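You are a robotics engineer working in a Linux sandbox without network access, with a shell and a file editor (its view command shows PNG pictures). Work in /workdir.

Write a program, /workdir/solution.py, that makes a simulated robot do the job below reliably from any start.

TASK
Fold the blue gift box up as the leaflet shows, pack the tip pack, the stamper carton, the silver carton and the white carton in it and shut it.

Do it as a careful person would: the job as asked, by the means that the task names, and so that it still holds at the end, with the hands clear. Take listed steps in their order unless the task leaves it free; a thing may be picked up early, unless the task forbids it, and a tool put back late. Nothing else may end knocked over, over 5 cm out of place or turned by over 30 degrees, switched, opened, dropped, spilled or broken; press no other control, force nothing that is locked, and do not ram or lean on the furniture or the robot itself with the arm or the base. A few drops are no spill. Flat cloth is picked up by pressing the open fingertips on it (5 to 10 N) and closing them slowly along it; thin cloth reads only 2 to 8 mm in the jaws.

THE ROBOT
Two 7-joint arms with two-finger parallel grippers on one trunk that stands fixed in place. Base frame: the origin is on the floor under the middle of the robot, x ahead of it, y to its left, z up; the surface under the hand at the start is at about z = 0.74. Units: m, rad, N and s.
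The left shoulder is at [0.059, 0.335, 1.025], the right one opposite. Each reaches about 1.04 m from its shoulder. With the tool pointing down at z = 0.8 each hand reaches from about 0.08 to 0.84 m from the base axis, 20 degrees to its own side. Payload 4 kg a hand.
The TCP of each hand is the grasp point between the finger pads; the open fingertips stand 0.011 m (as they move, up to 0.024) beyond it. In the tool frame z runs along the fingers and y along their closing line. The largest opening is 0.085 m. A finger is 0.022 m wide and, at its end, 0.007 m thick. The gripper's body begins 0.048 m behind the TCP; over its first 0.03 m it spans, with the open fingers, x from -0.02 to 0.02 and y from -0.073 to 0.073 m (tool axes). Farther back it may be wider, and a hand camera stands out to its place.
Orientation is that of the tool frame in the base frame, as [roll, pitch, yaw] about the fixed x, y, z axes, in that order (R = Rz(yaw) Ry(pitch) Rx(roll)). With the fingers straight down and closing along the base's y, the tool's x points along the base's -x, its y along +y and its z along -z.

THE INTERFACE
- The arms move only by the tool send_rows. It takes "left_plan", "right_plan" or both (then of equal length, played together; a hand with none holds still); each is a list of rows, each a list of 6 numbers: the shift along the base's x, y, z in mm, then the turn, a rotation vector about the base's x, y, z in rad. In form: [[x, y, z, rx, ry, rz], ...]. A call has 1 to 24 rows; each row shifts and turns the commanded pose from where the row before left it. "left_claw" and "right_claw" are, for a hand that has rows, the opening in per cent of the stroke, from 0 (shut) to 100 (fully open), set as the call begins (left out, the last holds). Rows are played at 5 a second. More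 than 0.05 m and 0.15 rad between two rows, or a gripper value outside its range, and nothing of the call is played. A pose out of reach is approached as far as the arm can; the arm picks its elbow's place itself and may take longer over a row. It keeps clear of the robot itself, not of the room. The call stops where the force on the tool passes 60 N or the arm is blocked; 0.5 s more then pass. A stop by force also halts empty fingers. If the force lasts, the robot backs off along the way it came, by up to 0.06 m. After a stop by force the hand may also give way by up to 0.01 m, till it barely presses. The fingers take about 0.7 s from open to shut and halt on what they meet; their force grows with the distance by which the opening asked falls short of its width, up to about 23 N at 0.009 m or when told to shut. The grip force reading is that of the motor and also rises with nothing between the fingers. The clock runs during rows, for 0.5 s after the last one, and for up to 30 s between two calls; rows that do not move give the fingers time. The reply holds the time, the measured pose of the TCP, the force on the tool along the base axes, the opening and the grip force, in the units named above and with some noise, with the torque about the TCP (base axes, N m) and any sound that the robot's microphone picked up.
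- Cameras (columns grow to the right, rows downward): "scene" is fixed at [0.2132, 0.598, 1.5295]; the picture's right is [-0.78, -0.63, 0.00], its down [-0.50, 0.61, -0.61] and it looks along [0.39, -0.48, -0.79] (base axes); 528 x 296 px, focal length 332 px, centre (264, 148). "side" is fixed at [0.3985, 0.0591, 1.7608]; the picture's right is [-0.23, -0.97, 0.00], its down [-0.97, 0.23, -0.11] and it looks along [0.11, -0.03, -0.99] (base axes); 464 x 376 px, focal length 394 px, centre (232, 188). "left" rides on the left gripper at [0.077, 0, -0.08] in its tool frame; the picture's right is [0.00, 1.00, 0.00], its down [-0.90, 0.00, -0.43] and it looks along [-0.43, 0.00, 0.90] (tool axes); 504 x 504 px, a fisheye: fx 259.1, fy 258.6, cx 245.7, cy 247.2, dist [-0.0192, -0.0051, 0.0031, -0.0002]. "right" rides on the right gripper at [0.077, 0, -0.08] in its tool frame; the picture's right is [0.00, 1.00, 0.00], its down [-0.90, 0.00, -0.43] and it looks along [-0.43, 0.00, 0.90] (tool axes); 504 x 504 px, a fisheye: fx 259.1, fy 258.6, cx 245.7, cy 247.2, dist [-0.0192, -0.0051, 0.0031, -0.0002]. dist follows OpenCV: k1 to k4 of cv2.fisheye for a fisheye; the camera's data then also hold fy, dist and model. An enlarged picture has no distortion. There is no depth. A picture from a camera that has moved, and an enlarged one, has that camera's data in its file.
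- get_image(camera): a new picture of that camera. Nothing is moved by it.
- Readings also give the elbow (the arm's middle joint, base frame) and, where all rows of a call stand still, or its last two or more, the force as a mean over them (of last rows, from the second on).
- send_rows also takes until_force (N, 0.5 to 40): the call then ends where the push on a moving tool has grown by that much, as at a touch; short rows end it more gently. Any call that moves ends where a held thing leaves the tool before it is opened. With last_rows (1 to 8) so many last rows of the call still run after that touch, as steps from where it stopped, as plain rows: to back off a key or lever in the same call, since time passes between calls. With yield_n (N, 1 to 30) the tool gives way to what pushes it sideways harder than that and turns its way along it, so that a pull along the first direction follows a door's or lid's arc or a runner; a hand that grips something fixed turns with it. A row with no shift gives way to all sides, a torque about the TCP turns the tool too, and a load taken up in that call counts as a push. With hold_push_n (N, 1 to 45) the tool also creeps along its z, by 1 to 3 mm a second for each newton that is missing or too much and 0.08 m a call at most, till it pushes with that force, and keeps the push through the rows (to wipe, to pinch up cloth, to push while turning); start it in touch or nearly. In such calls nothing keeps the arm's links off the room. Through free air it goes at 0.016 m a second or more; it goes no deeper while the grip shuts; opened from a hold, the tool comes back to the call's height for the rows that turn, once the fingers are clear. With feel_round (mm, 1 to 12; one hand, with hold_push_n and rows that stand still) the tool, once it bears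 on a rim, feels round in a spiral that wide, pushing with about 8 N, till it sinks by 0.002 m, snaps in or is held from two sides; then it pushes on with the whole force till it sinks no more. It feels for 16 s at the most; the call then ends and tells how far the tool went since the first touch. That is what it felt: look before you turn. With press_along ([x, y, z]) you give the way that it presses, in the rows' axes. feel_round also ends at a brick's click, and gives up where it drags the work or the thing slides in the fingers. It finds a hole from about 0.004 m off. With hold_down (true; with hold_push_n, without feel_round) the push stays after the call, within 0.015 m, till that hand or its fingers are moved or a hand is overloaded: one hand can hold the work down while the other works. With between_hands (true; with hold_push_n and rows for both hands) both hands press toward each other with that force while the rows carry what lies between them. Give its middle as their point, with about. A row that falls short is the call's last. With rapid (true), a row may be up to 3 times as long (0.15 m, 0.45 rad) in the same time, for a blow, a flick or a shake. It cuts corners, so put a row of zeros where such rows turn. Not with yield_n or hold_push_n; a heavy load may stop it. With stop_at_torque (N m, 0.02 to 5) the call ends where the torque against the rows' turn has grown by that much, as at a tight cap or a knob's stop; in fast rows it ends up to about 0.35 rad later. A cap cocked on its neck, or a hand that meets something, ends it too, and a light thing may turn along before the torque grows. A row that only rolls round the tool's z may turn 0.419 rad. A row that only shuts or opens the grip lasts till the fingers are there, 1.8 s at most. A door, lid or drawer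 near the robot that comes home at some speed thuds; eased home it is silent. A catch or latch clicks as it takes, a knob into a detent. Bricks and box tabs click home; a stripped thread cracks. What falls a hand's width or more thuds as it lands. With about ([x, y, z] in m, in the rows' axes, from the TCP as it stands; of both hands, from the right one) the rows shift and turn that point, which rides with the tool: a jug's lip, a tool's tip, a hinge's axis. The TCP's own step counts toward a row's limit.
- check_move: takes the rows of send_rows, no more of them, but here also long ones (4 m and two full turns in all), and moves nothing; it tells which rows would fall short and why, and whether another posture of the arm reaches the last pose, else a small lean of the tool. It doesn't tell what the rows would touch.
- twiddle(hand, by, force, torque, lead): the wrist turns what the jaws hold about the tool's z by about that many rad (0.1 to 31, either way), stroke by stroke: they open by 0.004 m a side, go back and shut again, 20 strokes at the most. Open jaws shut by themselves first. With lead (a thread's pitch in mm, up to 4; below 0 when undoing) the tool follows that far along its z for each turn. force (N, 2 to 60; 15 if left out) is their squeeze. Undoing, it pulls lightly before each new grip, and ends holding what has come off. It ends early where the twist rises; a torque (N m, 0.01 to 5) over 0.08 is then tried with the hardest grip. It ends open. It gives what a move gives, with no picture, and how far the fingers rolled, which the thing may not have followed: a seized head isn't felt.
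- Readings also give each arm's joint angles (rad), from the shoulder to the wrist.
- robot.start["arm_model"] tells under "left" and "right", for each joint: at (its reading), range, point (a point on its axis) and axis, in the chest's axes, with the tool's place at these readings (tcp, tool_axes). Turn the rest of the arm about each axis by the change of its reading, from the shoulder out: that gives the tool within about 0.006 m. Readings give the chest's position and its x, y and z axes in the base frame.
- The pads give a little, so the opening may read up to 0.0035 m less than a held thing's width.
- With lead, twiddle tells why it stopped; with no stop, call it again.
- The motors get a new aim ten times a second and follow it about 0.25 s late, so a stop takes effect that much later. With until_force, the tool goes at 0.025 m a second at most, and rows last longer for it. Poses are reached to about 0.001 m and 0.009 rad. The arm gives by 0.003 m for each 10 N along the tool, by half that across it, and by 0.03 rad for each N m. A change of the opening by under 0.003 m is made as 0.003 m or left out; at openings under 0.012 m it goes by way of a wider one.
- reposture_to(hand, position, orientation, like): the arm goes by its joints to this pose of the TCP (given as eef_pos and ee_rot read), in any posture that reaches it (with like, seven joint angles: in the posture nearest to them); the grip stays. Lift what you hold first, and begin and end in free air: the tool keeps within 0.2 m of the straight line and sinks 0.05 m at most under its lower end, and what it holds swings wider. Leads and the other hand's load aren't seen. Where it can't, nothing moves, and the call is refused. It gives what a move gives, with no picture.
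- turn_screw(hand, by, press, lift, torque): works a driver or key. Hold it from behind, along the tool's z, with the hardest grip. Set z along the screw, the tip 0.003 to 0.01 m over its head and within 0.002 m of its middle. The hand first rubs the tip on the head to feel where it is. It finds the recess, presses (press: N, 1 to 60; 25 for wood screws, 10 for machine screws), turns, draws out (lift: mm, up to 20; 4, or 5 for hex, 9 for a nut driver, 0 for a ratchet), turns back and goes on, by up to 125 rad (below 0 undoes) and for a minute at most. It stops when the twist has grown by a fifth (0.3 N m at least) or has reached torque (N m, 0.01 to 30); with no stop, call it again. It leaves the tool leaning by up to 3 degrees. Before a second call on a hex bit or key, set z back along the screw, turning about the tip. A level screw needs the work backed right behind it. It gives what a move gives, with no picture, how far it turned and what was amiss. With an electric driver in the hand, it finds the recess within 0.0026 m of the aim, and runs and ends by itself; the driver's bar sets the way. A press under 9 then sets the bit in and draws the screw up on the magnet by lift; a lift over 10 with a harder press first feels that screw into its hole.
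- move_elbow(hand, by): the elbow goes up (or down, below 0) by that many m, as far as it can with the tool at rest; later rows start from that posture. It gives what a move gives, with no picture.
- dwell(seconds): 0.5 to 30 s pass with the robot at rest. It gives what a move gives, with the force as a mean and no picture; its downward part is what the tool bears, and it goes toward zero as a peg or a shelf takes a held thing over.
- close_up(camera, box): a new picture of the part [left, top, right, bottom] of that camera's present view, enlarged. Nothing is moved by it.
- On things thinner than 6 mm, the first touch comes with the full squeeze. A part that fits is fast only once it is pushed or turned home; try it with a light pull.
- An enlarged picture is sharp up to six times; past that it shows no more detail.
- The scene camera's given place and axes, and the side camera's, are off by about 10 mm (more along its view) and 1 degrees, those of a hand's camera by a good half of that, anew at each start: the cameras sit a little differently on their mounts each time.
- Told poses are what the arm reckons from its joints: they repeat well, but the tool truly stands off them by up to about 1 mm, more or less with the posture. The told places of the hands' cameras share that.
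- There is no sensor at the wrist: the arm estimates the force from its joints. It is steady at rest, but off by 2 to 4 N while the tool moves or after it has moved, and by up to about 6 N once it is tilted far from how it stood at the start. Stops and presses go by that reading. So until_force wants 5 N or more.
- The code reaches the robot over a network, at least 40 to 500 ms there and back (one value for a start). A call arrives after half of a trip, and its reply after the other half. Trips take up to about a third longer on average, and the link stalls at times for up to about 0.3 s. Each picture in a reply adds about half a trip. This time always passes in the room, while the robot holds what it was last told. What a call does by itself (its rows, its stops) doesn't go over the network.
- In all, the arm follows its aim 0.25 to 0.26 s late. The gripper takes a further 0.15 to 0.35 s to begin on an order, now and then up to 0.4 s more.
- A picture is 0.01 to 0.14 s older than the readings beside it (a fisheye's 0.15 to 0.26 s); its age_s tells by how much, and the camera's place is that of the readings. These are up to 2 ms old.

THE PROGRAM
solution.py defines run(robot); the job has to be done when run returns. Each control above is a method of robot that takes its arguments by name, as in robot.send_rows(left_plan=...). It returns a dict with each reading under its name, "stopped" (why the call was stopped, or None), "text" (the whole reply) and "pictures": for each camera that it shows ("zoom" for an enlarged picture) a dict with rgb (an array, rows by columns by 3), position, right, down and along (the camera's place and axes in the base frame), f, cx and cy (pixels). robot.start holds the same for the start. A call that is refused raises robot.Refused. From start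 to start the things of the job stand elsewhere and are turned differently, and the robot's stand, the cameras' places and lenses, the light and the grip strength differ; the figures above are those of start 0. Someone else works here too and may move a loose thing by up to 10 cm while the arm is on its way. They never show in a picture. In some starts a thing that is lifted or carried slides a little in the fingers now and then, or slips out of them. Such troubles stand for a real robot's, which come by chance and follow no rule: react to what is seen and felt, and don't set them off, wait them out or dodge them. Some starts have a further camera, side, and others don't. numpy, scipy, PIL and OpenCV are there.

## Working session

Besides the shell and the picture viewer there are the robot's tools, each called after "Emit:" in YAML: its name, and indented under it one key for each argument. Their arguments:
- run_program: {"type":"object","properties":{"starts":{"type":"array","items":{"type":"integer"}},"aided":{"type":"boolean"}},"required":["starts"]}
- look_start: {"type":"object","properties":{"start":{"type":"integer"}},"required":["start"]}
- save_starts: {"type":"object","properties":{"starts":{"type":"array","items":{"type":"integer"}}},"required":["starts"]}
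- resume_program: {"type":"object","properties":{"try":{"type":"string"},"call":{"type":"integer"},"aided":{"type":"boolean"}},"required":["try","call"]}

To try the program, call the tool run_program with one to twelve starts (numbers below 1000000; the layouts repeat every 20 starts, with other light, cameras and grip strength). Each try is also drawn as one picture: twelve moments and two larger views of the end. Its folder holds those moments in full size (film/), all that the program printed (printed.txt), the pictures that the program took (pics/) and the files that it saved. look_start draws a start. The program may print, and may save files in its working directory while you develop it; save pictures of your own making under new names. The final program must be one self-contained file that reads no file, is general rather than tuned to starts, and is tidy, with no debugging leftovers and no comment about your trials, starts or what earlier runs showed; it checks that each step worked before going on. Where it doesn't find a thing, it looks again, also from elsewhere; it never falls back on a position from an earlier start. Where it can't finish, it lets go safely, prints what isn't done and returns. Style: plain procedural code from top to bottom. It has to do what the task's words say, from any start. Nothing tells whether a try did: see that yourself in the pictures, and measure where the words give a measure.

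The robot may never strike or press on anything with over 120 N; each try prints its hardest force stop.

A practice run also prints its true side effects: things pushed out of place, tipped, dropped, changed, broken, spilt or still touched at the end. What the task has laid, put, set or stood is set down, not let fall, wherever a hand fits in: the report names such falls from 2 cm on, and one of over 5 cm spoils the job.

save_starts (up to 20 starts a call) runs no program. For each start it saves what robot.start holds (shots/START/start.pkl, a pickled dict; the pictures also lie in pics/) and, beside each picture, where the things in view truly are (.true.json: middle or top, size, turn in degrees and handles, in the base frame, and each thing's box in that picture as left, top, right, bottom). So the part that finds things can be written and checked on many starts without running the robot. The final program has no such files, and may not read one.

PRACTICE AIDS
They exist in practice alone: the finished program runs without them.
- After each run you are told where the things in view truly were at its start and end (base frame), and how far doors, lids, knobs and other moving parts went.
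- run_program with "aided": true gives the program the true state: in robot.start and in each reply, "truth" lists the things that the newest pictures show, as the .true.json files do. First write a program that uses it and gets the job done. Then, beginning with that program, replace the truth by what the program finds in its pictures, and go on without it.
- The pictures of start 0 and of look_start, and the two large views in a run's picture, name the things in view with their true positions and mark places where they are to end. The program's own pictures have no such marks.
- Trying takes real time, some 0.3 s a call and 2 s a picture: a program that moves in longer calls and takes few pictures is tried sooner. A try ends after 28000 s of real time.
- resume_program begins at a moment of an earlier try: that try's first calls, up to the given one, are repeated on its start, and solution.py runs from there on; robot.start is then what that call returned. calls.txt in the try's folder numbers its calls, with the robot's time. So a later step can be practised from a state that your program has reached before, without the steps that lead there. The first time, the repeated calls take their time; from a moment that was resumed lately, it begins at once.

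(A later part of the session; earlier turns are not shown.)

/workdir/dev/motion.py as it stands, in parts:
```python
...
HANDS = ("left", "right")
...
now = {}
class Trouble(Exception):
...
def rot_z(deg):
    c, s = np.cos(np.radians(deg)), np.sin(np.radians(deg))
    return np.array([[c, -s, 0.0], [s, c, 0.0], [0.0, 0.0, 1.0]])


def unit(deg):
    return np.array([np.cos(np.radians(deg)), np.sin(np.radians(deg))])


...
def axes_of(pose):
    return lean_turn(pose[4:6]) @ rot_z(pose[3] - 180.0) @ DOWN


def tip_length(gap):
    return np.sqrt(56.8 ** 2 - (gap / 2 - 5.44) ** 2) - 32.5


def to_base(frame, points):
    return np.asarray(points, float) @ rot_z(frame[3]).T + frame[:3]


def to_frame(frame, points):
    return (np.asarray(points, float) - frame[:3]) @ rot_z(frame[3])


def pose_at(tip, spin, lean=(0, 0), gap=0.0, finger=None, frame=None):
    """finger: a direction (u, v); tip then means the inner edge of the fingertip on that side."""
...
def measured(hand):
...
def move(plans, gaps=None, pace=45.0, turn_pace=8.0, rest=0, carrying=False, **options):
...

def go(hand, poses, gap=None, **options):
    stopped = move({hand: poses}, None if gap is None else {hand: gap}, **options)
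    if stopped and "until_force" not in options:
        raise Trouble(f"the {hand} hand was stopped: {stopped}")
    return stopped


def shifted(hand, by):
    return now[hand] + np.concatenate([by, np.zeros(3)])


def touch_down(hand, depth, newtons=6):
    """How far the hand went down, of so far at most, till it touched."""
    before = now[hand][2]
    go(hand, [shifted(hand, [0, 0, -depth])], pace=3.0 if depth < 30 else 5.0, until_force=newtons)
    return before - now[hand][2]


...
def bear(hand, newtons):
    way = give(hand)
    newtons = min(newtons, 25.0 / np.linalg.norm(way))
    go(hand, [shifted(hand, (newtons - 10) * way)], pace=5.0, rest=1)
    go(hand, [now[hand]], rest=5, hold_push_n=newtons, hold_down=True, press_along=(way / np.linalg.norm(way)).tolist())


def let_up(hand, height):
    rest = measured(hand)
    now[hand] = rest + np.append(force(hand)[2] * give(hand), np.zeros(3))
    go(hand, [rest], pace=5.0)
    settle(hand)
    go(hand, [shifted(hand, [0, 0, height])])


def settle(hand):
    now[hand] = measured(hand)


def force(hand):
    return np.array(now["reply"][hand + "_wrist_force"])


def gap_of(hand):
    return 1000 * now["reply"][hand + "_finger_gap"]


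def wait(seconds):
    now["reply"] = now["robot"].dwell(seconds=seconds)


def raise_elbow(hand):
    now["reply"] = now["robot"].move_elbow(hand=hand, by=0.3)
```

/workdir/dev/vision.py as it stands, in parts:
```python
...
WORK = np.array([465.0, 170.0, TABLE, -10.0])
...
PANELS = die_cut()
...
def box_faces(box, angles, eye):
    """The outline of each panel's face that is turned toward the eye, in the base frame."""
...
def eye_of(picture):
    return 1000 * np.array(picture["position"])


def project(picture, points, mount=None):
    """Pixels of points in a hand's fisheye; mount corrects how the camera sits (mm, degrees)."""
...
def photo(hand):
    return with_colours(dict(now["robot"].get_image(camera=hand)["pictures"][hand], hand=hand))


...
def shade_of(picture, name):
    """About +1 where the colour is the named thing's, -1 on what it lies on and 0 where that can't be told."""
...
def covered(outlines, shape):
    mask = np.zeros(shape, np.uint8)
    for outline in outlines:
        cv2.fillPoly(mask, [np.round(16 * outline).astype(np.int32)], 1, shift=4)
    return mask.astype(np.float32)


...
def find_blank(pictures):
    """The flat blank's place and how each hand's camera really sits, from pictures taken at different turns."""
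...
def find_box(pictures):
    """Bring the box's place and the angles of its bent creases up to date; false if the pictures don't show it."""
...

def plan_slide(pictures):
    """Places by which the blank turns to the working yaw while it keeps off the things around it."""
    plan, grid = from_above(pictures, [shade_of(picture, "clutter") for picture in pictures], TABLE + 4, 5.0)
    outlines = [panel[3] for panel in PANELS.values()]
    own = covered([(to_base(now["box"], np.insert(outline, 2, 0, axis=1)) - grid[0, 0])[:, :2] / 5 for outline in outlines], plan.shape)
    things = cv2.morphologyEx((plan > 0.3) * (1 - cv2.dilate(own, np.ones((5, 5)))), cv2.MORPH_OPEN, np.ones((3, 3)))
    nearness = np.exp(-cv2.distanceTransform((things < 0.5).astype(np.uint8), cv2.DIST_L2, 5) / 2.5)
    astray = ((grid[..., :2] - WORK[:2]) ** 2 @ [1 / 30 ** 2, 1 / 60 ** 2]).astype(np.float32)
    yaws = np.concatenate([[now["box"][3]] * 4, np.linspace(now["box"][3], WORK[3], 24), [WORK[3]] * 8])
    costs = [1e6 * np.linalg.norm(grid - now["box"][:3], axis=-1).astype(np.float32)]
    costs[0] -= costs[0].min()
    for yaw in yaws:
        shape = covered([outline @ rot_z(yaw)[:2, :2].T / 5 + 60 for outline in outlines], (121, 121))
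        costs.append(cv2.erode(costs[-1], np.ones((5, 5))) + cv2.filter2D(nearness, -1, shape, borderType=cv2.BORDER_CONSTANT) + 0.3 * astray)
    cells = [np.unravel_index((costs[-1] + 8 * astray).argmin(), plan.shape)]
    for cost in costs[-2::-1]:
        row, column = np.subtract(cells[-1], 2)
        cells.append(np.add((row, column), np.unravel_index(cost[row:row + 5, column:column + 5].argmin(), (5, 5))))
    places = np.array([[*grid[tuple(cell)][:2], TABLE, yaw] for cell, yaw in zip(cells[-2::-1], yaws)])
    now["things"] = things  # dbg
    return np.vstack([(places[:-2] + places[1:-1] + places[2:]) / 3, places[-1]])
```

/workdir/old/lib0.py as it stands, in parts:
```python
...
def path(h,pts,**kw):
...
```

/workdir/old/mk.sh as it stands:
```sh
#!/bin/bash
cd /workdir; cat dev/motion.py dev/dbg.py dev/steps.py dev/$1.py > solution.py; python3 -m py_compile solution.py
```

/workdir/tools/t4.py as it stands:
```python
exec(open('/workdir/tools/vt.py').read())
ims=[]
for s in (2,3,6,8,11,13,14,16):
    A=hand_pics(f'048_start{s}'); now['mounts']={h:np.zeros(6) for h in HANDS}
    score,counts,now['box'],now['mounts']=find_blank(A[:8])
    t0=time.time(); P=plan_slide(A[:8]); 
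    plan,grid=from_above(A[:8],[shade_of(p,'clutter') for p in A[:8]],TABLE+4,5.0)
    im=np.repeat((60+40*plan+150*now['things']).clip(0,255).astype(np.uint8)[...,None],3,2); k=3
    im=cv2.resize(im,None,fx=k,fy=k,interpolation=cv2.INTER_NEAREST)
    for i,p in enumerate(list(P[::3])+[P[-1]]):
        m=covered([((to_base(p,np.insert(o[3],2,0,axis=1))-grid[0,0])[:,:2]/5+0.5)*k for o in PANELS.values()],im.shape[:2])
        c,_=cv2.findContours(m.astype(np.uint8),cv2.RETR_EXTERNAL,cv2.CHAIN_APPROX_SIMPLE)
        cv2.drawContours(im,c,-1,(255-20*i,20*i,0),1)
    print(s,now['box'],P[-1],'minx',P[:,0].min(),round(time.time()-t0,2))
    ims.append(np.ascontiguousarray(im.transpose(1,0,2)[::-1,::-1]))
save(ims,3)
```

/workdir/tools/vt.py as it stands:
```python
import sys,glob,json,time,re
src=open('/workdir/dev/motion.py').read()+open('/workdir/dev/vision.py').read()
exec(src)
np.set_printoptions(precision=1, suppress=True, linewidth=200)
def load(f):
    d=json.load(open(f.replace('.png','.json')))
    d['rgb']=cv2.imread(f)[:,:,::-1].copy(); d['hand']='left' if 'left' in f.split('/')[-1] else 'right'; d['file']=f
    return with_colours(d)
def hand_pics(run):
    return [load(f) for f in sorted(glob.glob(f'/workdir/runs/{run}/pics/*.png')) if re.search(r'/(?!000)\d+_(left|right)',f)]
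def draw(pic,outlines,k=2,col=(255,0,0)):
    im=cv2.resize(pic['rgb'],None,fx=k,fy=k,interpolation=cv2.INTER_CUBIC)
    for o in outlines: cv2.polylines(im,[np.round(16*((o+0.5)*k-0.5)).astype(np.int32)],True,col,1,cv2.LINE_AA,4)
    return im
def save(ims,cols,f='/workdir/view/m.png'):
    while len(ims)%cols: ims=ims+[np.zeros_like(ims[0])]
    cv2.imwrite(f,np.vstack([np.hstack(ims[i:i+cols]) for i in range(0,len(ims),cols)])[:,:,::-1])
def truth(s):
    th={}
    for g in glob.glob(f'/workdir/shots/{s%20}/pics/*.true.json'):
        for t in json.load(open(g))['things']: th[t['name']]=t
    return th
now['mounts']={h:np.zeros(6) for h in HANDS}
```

View /workdir/view/m.png

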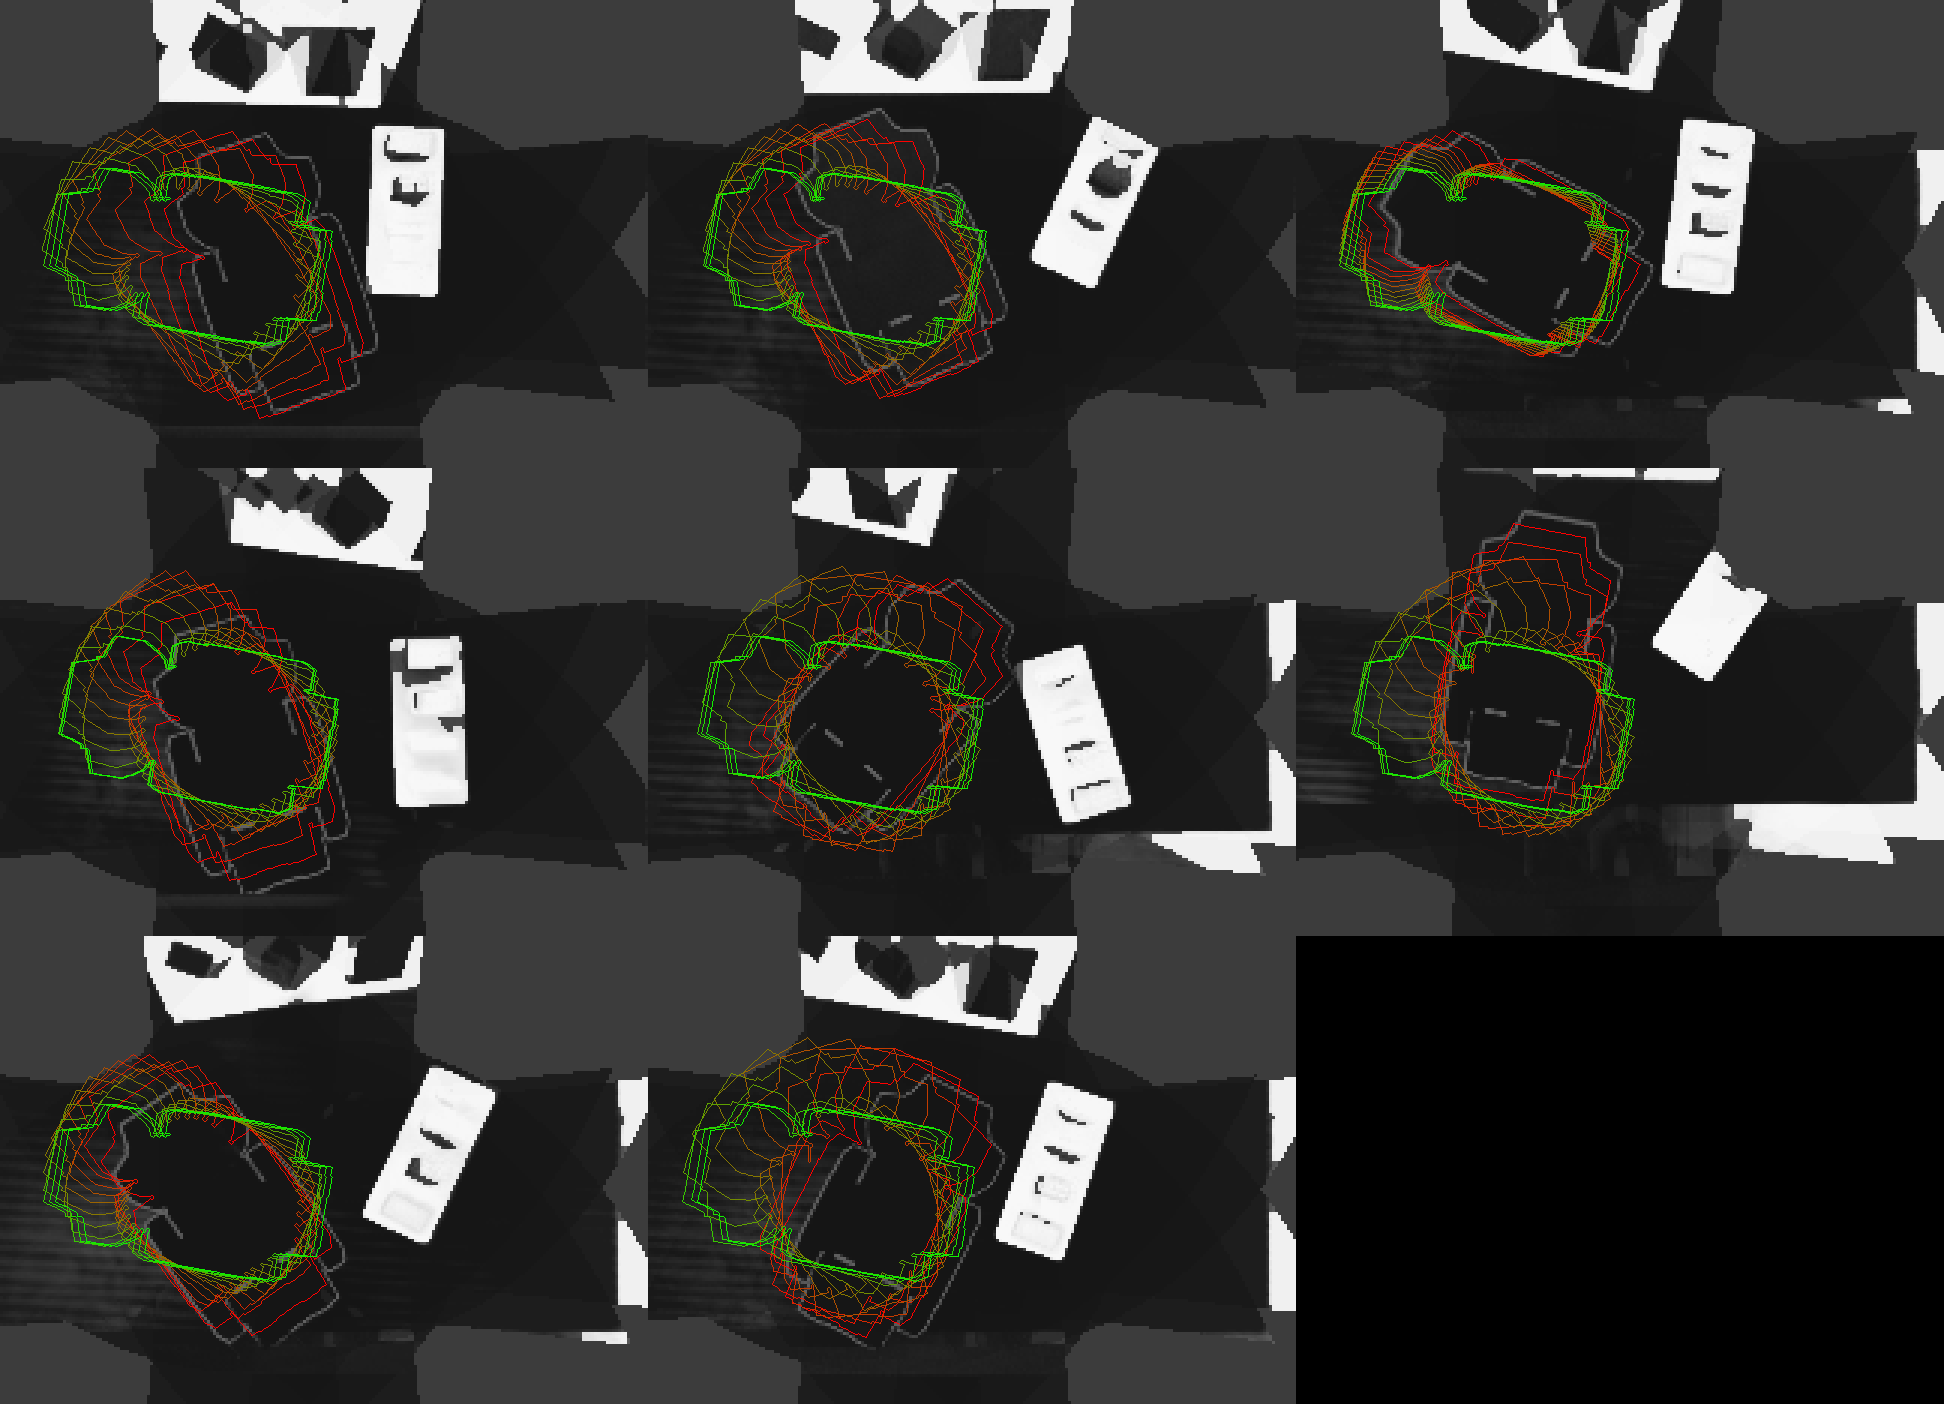

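```bash
cd /workdir; python3 - <<'E'
s=open('dev/vision.py').read()
s=s.replace('''    own = covered([(to_base(now["box"], np.insert(outline, 2, 0, axis=1)) - grid[0, 0])[:, :2] / 5 for outline in outlines], plan.shape)
    things = cv2.morphologyEx((plan > 0.3) * (1 - cv2.dilate(own, np.ones((5, 5)))), cv2.MORPH_OPEN, np.ones((3, 3)))
    nearness = np.exp(-cv2.distanceTransform((things < 0.5).astype(np.uint8), cv2.DIST_L2, 5) / 2.5)
''','''    things = cv2.morphologyEx((plan > 0.3).astype(np.uint8), cv2.MORPH_OPEN, np.ones((3, 3)))
    nearness = np.exp(-cv2.distanceTransform(1 - things, cv2.DIST_L2, 5) / 2.5)
''')
s=s.replace('''def plan_slide(''','''def read_crease(pictures, name, angles):
    """Set a crease to the one of these angles at which the box covers most blue and least else."""
    shades = [shade_of(picture, "box") for picture in pictures]

    def score(angle):
        creases = {**now["creases"], name: angle}
        return sum((shade * covered([project(picture, face) for face in box_faces(now["box"], creases, eye_of(picture))], shade.shape)).sum()
                   for picture, shade in zip(pictures, shades))
    now["creases"][name] = float(max(sorted(angles, key=lambda angle: abs(angle - now["creases"][name])), key=score))


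def plan_slide(''')
open('dev/vision.py','w').write(s)
E
cat > dev/fold.py <<'E'


def survey():
    """Find the flat blank, and learn from it how the hand cameras sit."""
    for x in (450, 520, 380):
        pictures = []
        for y, z, spin in ((330, 1000, 180), (60, 960, 180), (60, 1000, 0), (330, 960, 0)):
            move_both([x, y, z, -spin, 0, 0], [x + 10, y - 270, z, spin, 0, 0], 85, rest=2)
            pictures += [photo(hand) for hand in HANDS]
        score, counts, box, mounts = find_blank(pictures)
        print('survey', score, counts, box, mounts)  # dbg
        if score > 1.1 and min(sum(counts[0::2]), sum(counts[1::2])) > 250:
            now.update(box=box, mounts=mounts, survey=pictures)
            return
    raise Trouble("no flat blank is to be seen")


def vantage(hand, height=230):
    side = 1 if hand == "left" else -1
    return pose_at([0, 70 * side - 10, height], 90 * side, (0, 10 * side), 85, frame=[*now["box"][:3], WORK[3]])


def look(*creases):
    """Look at the box from above with the hands that are free, and read these creases anew."""
    for height in (230, 300):
        free = [hand for hand in HANDS if hand != now["holder"]]
        require(move({hand: [vantage(hand, height)] for hand in free}, dict.fromkeys(free, 85), rest=2))
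        pictures = [photo(hand) for hand in HANDS]
        if find_box(pictures):
            for name in creases:
                read_crease(pictures, name, range(0, 121, 3))
            if creases:
                find_box(pictures)
            seen(pictures)  # dbg
            return pictures
    raise Trouble("the box isn't to be seen")


def press_on(hand, spot, toward, lean, gap):
    """Pin the card down at a spot with a hand that leans out of the other's way; false if it isn't felt there."""
    go(hand, [pose_at([*spot, 95], toward, lean * unit(toward), gap)], gap)
    go(hand, [shifted(hand, [0, 0, -40])])
    height = 55 - touch_down(hand, 62, 7)
    st(f'press {height:.1f}', hand)  # dbg
    if not -6 < height < 9:
        go(hand, [shifted(hand, [0, 0, 95 - height])])
        return False
    bear(hand, 35)
    now["holder"] = hand
    return True


def let_go():
    hand, now["holder"] = now["holder"], None
    if hand:
        let_up(hand, 5)
        go(hand, [shifted(hand, [0, 0, 90])], pace=20.0)


def hold(hand, spot, toward, lean, gap):
    for _ in range(4):
        if now["holder"] == hand and np.linalg.norm(to_frame(now["box"], tip_of(hand))[:2] - spot) < 12:
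            return
        if now["holder"]:
            let_go()
            look()
        press_on(hand, spot, toward, lean, gap)
        look()
    raise Trouble("the box couldn't be held down")


def beside(name, reach, height, gap=32.0):
    """The hand's pose with the outer finger's inner edge so far out from a panel's crease and so high."""
    crease, out = PANELS[name][1:3]
    return pose_at([*(crease + reach * out), height], 90 * abs(out[0]), 8 * out, gap, out)


def length_of(name):
    crease, out, outline = PANELS[name][1:]
    return ((outline - crease) @ out)[np.abs((outline - crease) @ out[::-1]) < 15].max()


def sweep(name, first, last, floor=0.0):
    """The finger's way as it pushes a panel from one angle to another: under its edge first, then behind its face."""
    degrees = np.linspace(first, last, int(abs(last - first) / 5) + 2)
    behind, angles, length = np.interp(degrees, [55, 60], [0, 1]), np.radians(degrees), length_of(name)
    reaches = (length - 11) * np.cos(angles) + 1.5 * behind * np.sin(angles)
    heights = (length - 5.5 - 5.5 * behind) * np.sin(angles) + floor * (1 - behind) + 1.5 * behind * (1 - np.cos(angles))
    return [beside(name, reach, height) for reach, height in zip(reaches, heights)]


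def tip_up(hand, name):
    """Catch a panel's edge with the inside of a finger and push it up to 60 degrees, unless it stands higher."""
    angle, floor = now["creases"].get(name, 0.0), 0.0
    first, outside = max(angle - 10, 0.0), length_of(name) * np.cos(np.radians(min(angle, 90))) + 6
    go(hand, [beside(name, outside, 90)], 32)
    if first < 5:
        go(hand, [beside(name, outside, 9)])
        first, floor = 0.0, max(8 - touch_down(hand, 13), -3.0)
        go(hand, [beside(name, outside, floor), sweep(name, 0, 0, floor)[0]], pace=3.0)
        st(f'edge {name} {floor:.1f}', hand)  # dbg
    else:
        go(hand, [beside(name, outside, (length_of(name) - 11) * np.sin(np.radians(first)))], pace=15.0)
    go(hand, sweep(name, first, max(first, 60), floor), pace=4.0)
    return max(first, 60)


def fold_over(hand, name, top, seconds, newtons=0):
    """Fold a panel well past upright and keep it there a while, since the crease springs back."""
    go(hand, sweep(name, tip_up(hand, name), top), pace=8.0)
    if newtons:
        way = rot_z(now["box"][3]) @ [*(-0.45 * PANELS[name][2]), -0.9]
        go(hand, [now[hand]], rest=5 * seconds - 1, hold_push_n=newtons, press_along=way.tolist())
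        st(f'over {name}', hand)  # dbg
        settle(hand)
    else:
        wait(seconds)
        st(f'over {name}', hand)  # dbg
    go(hand, sweep(name, top, 60) + [beside(name, 24, 36), beside(name, 24, 90)], pace=15.0)
    now["creases"][name] = 0.57 * top + newtons / 2
    look(name)


def take_panel(hand, name):
    """Stand a panel up and pinch it."""
    go(hand, sweep(name, tip_up(hand, name), 110) + sweep(name, 110, 88), pace=6.0)
    go(hand, [beside(name, 4.0, 18)], pace=6.0)
    go(hand, [beside(name, 4.0, 18, 3.0)], 0, pace=4.0, rest=2)
    st(f'pinch {name}', hand)  # dbg
    now["creases"][name] = 82.0
    return 1.0 < gap_of(hand) < 6


def repeat_until(done, step, what, tries=3):
    for _ in range(tries):
        if done():
            return
        step()
    if not done():
        raise Trouble(what)


def slide_blank():
    """Stand the left side up and, by it, slide the blank to where both hands reach all of it."""
    toward = float(np.clip(-105 - now["box"][3], -90, 20))
    hold("right", 38 * unit(toward) + (10, 0), toward, 30, 60)
    places = plan_slide(now["survey"])
    if take_panel("left", "left side"):
        let_up("right", 5)
        now["holder"] = None
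        go("right", [shifted("right", [0, 0, 90]), vantage("right") + [0, -120, 0, 0, 0, 0]])
        way = []
        for now["box"] in [now["box"], *places]:
            way.append(beside("left side", 4.0, 19.5, 3.0))
        go("left", way, pace=12.0, turn_pace=4.0)
        st('slid', 'left')  # dbg
        now["goal"] = places[-1]
    go("left", [beside("left side", 18, 22)], 32, pace=4.0, rest=1)
    go("left", [beside("left side", 26, 36), beside("left side", 26, 90)], pace=15.0)
    now["creases"]["left side"] = 60.0
    look("left side")


def raise_side(name):
    hold("right", (-15 * PANELS[name][2][0], -35), -90, 30, 60)
    fold_over("left", name, 130, 5, 12)


def fold_ear(hand, name):
    """Push an ear round with the shut fingers, low down so that its side doesn't tip over instead."""
    if hand == "left":
        hold("right", (-15, -35), -90, 30, 60)
    else:
        hold("left", (0, 25), 90, 20, 30)
    signs, top = np.sign(PANELS[name][1]), 150 if hand == "left" else 142

    def peg(angle, clear=0.0, height=None):
        place = [np.interp(angle, [0, 90, 150], [83, 84, 88]), 60.2] + 33 * unit(angle + 90) + (13.5 + clear) * unit(angle)
        lean = signs * [np.interp(angle, [0, 90, 150], [15, 0, -5]), np.interp(angle, [0, 60], [5, 14])]
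        return pose_at([*(signs * place), height or np.interp(angle, [40, 90], [9, 20])], 90 * signs[1], lean)
    go(hand, [peg(0, 18, 80)], 0)
    go(hand, [peg(0, 18)], pace=25.0)
    go(hand, [peg(angle) for angle in np.linspace(0, top, 11)], pace=12.0)
    wait(4)
    st(f'ear {name}', hand)  # dbg
    go(hand, [peg(angle) for angle in np.arange(top, 59, -15)] + [peg(60, 0, 80)], pace=20.0)
    now["creases"][name] = 0.58 * top
    look(name)


def roll_front_wall():
    """Carry the front wall up by the inner wall, turn that over the ears and squeeze the two together."""
    hold("left", (0, 25), 90, 20, 30)
    outer, inner = (0, -1), (0, 1)

    def across(v, z, lean, gap=0.0, finger=None):
        return pose_at([0, v, z], 0, (0, lean), gap, finger)
    if not take_panel("right", "inner wall"):
        raise Trouble("the inner wall wasn't caught")
    go("right", [across(*([-66.6, 1.4] + 54.7 * unit(180 - wall) + 18 * unit(100 - wall / 5)), wall / 5 - 10)
                 for wall in np.linspace(0, 92, 13)], pace=6.0)
    wait(4)
    st('carried', 'right')  # dbg
    over = [across(*([-64, 55] + 25 * unit(180 - angle) + 1.5 * unit(270 - angle)), 5 - (angle - 100) * 0.19, 24, outer) for angle in range(100, 181, 10)]
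    go("right", over[:1], 24, pace=4.0, rest=2)
    go("right", over, pace=5.0)
    st('over', 'right')  # dbg
    go("right", [across(-39, 56.5, -10, 0, outer)], 0, pace=4.0, rest=2)
    go("right", [across(-37, 56.5, 6, 0, outer)], pace=4.0)
    go("right", [across(-36, 56.5, 6, 36, inner)], 36, pace=5.0, rest=2)
    st('reopen', 'right')  # dbg
    go("right", [across(-33.5, z, lean, 36, inner) for z, lean in ((45, 3), (35, 3), (25, 3))], pace=4.0)
    st('down', 'right')  # dbg
    for gap in (26, 18, 12, 0):
        go("right", [across(-68, 25, 0, max(gap, 9), outer)], gap, pace=3.0, rest=3)
    st('squeezed', 'right')  # dbg
    go("right", [now["right"]], 15, rest=2)
    go("right", [pose_at([0, -63.3, 20], 0, (0, 0), 9), pose_at([45, -63.3, 20], 0, (10, 0), 9)], pace=8.0, turn_pace=4.0, rest=1)
    go("right", [now["right"]], 0, rest=4)
    let_go()
    ridge = [pose_at([-48, -62, z], 90, (-15, 10)) for z in (72, 35, 80)]
    go("left", [pose_at([-48, 0, 90], 90, (-15, 20)), ridge[0]], 0, pace=20.0)
    go("left", [ridge[1]], pace=3.0, rest=2)
    st('ridge', 'left', 'right')  # dbg
    go("right", [shifted("right", [0, 0, -10])], pace=3.0, rest=2)
    st('rdown', 'left', 'right')  # dbg
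    go("left", [ridge[2]], pace=6.0, rest=2)
    go("right", [shifted("right", [0, 0, 10])], 60, rest=4)
    go("left", [pose_at([0, 80, 120], 90, (0, 10))])
    go("right", [pose_at([45, -63, 80], 0, (0, 0), 60)], pace=15.0)
    st('latched', 'right')  # dbg
    go("right", [across(-61.5, 72, 0)], 0, rest=3)
    go("right", [across(-61.5, 27, 0)], pace=3.0, rest=2)
    wait(3)
    st('home', 'right')  # dbg
    go("right", [across(-62, 60, 0)], pace=6.0)
    go("right", [across(-62, 95, 0)])
    now["creases"].update(dict.fromkeys([name for name in now["creases"] if "back ear" not in name] + ["front wall", "wall top", "inner wall"], 90.0))
    look("front wall")


def raise_back_wall(top, flap_at_top, back_to):
    """Carry the back wall up by the lid's flap, and ease it back to an angle."""
    hold("right", (0, 15), -90, 20, 40)

    def held(wall, flap, reach=17.0, gap=0.0):
        return pose_at([0, *([66.6, 1.4] + 171.2 * unit(wall) + reach * unit(wall + flap))], 0, (0, 90 - wall - flap), gap)
    wall, flap = now["creases"].get("back wall", 0.0), now["creases"].get("flap", 0.0)
    if flap < 25:
        caught, flap = take_panel("left", "flap"), 82.0
    else:
        go("left", [held(wall, flap, 80, 36)], 36)
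        go("left", [held(wall, flap, 17, 36)], pace=10.0)
        go("left", [held(wall, flap)], 0, pace=4.0, rest=3)
        st('pinch flap', 'left')  # dbg
        caught = 1.0 < gap_of("left") < 6
    if caught:
        way = [(angle, np.interp(angle, [wall, top], [flap, flap_at_top])) for angle in np.linspace(wall, top, 10)]
        go("left", [held(*angles) for angles in way], pace=15.0)
        wait(3)
        st('carried', 'left')  # dbg
        wall, flap = back_to, 58.0
        go("left", [held(*angles) for angles in np.linspace(way[-1], (wall, flap), 8)], pace=15.0)
    go("left", [held(wall, flap, 17, 40)], 40, rest=3)
    go("left", [held(wall, flap, 80, 40)], pace=20.0)
    now["creases"].update({"back wall": 8 + back_to / 2, "flap": 50.0})
    look("back wall", "flap")


def fold_lid_part(name, top, seconds):
    hold("right", (0, 142), -90, 30, 40)
    fold_over("left", name, top, seconds)
E
cat > dev/main.py <<'E'


def stands(name, least):
    return lambda: now["creases"].get(name, 0.0) >= least


def fold_up():
    stage('slide')  # dbg
    repeat_until(lambda: np.abs(now["box"] - now.get("goal", 0)).max() < 15, slide_blank, "the blank wouldn't be slid into reach")
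    for name in ("left side", "right side"):
        stage(name)  # dbg
        repeat_until(stands(name, 74), lambda: raise_side(name), f"the {name} doesn't stand")
    for hand, name in (("left", "left back ear"), ("left", "right back ear"), ("right", "left front ear"), ("right", "right front ear")):
        stage(name)  # dbg
        repeat_until(stands(name, 40), lambda: fold_ear(hand, name), f"the {name} isn't folded in")
    stage('front')  # dbg
    repeat_until(stands("front wall", 80), roll_front_wall, "the front wall isn't locked", 1)


def run(robot):
    now.update(robot=robot, reply=robot.start, holder=None, creases={}, mounts=dict.fromkeys(HANDS, np.zeros(6)))
    now.update({hand: measured(hand) for hand in HANDS})
    dbg_init()  # dbg
    try:
        if 'box' not in now:  # dbg
            survey()
        fold_up()
        stage('end')  # dbg
    except (Trouble, robot.Refused) as trouble:
        print("Not done:", trouble)
E
python3 - <<'E'
s=open('/workdir/dev/motion.py').read()
s=s.replace('''def go(hand, poses, gap=None, **options):
    stopped = move({hand: poses}, None if gap is None else {hand: gap}, **options)
    if stopped and "until_force" not in options:
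        raise Trouble(f"the {hand} hand was stopped: {stopped}")
    return stopped
''','''def require(stopped):
    if stopped:
        raise Trouble(f"a move was stopped: {stopped}")


def go(hand, poses, gap=None, **options):
    stopped = move({hand: poses}, None if gap is None else {hand: gap}, **options)
    require("until_force" not in options and stopped)
    return stopped


def move_both(left, right, gap, **options):
    require(move({"left": [left], "right": [right]}, dict.fromkeys(HANDS, gap), **options))
''')
s=s.replace('''def wait(''','''def tip_of(hand):
    pose = measured(hand)
    return pose[:3] + axes_of(pose)[:, 2] * tip_length(gap_of(hand))


def wait(''')
s=s.replace('''

def raise_elbow(hand):
    now["reply"] = now["robot"].move_elbow(hand=hand, by=0.3)
''','')
open('/workdir/dev/motion.py','w').write(s)
E
cat > dev/dbg.py <<'E'


import json, pickle, base64
np.set_printoptions(precision=1, suppress=True, linewidth=200)
AB = {'left side': 'LS', 'right side': 'RS', 'left front ear': 'lfe', 'right front ear': 'rfe', 'left back ear': 'lbe', 'right back ear': 'rbe',
      'front wall': 'FW', 'wall top': 'WT', 'inner wall': 'IW', 'back wall': 'BW', 'lid': 'LID', 'flap': 'FLAP', 'left wing': 'lw', 'right wing': 'rw'}
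DBG = {'calls': 0, 'truth': {}, 'last': {}, 'looks': []}
RESUME = None
STOP = None


def note_truth(r):
    for t in r.get('truth', []):
        DBG['truth'][t['name'].replace('blue gift box ', '').replace('lid wing', 'wing').replace('lid flap', 'flap')] = t


class Spy:
    def __init__(self, robot):
        self.robot = robot; self.start = robot.start; self.Refused = robot.Refused
    def __getattr__(self, name):
        def call(**k):
            DBG['calls'] += 1
            r = getattr(self.robot, name)(**k)
            note_truth(r)
            if name not in ('get_image', 'close_up'):
                for l in r['text'].split('\n'):
                    if not l.startswith(('left_', 'right_', 'time_s', 'chest', 'left joints', 'right joints')) and l.strip() and 'by as much as was asked' not in l and 'held thing left' not in l and 'touch' not in l:
                        print('   >>', l[:160])
            return r
        return call


def dbg_init():
    note_truth(now['robot'].start)
    now['robot'] = Spy(now['robot'])
    if RESUME:
        state = pickle.loads(base64.b64decode(RESUME))
        DBG['calls'] = state.pop('calls')
        now.update(state)
        now['reply'] = now['robot'].dwell(seconds=0.5)


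def stage(name):
    state = {k: v for k, v in now.items() if k not in ('robot', 'reply', 'survey', 'things')}
    state['calls'] = DBG['calls']
    with open('stages.txt', 'a') as f:
        f.write(f"{name}|{DBG['calls']}|{base64.b64encode(pickle.dumps(state)).decode()}\n")
    print(f"== {name} (call {DBG['calls']}, {now['reply']['time_s']:.0f}s)")
    if name == STOP:
        raise Trouble('stop for practice')


def true_angles():
    return {n: DBG['truth'][n]['now'] for n in AB if n in DBG['truth']}


def true_box():
    b = DBG['truth'].get('blue gift box')
    return None if b is None else np.array([b['centre'][0] * 1000, b['centre'][1] * 1000, 740.0, b['yaw']])


def box_error():
    b = true_box()
    return '' if b is None else f"box{to_frame(now['box'], b[:3])[:2]} {b[3] - now['box'][3]:.1f} t{DBG['truth']['blue gift box']['tilt']}"


def st(tag, *hands):
    box = now['box']; s = ''
    for h in hands:
        s += f" {h[0]}:{to_frame(box, tip_of(h))} F{(force(h) @ rot_z(box[3])).round()} g{gap_of(h):.1f}"
    a = true_angles()
    ch = ' '.join(f"{AB[n]}={v:.0f}" for n, v in a.items() if abs(v - DBG['last'].get(n, 0)) >= 2)
    DBG['last'].update({n: v for n, v in a.items() if abs(v - DBG['last'].get(n, 0)) >= 2})
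    print(f"{now['reply']['time_s']:.0f}s {tag}{s} | {ch} {box_error()}")


def seen(pictures):
    a = true_angles()
    DBG['last'].update(a)
    print(f"{now['reply']['time_s']:.0f}s   look {now['box'][[0, 1, 3]]} {now['counts']} {box_error()} " + ' '.join(
        f"{AB[n]}={now['creases'].get(n, 0):.0f}/{a.get(n, np.nan):.0f}" for n in AB if n in now['creases'] or abs(a.get(n, 0)) > 3))
    DBG['looks'].append(dict(call=DBG['calls'], box=now['box'].tolist(), creases=dict(now['creases']), truth=dict(DBG['truth']),
                             mounts={h: m.tolist() for h, m in now['mounts'].items()}, holder=now['holder']))
    json.dump(DBG['looks'], open('looks.json', 'w'))
E
cat > mk.py <<'E'
#!/usr/bin/env python3
"""mk.py [final] [stop=NAME] [resume=RUN:STAGE]"""
import sys,os,re,py_compile
os.chdir('/workdir')
args=dict(a.split('=',1) if '=' in a else (a,1) for a in sys.argv[1:])
parts=['motion','vision','fold','pack','main']
rd=lambda p: open(f'dev/{p}.py').read() if os.path.exists(f'dev/{p}.py') else ''
if 'final' in args:
    s=''.join(map(rd,parts))
    out=[]; lines=s.split('\n'); skip_indent=None
    for l in lines:
        if l.endswith('# dbg'):
            if l.split('#')[0].rstrip().endswith(':'): skip_indent=len(l)-len(l.lstrip())
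            continue
        if skip_indent is not None:
            if l.strip() and len(l)-len(l.lstrip())>skip_indent: l=l[4:]
            else: skip_indent=None
        out.append(l)
    s='\n'.join(out)
else:
    d=rd('dbg')
    if 'stop' in args: d=d.replace('STOP = None',f"STOP = {args['stop']!r}")
    if 'resume' in args:
        run,name=args['resume'].split(':')
        line=[l for l in open(f'runs/{run}/stages.txt') if l.split('|')[0]==name][0].strip().split('|')
        d=d.replace('RESUME = None',f'RESUME = {line[2]!r}'); print('resume',run,'call',line[1])
    s=''.join(map(rd,parts))+d+(rd(args['extra']) if 'extra' in args else '')
open('solution.py','w').write(s); py_compile.compile('solution.py',doraise=True); print(len(s.split('\n')),'lines')
E
chmod +x mk.py; ./mk.py stop='right side'; python3 tools/t4.py; python3 -m pyflakes solution.py 2>&1 | head
```

```text
814 lines
2 [393.   82.6 740.  -71.5] [465. 180. 740. -10.] minx 381.6666666666667 0.55
3 [436.5 118.8 740.  -67.3] [465. 170. 740. -10.] minx 415.0 0.53
6 [468.6 144.2 740.  -29.4] [465. 180. 740. -10.] minx 465.0 0.45
8 [368.9 127.7 740.  -73.4] [465. 170. 740. -10.] minx 390.0 0.63
11 [ 463.4  175.9  740.  -131.3] [465. 175. 740. -10.] minx 435.0 0.67
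13 [ 540.8  170.2  740.  -100.9] [465. 170. 740. -10.] minx 465.0 0.7
14 [389.  149.6 740.  -55.2] [465. 180. 740. -10.] minx 410.0 0.54
16 [ 390.5  163.3  740.  -117. ] [465. 190. 740. -10.] minx 410.0 0.56
python3.13: No module named pyflakes
```

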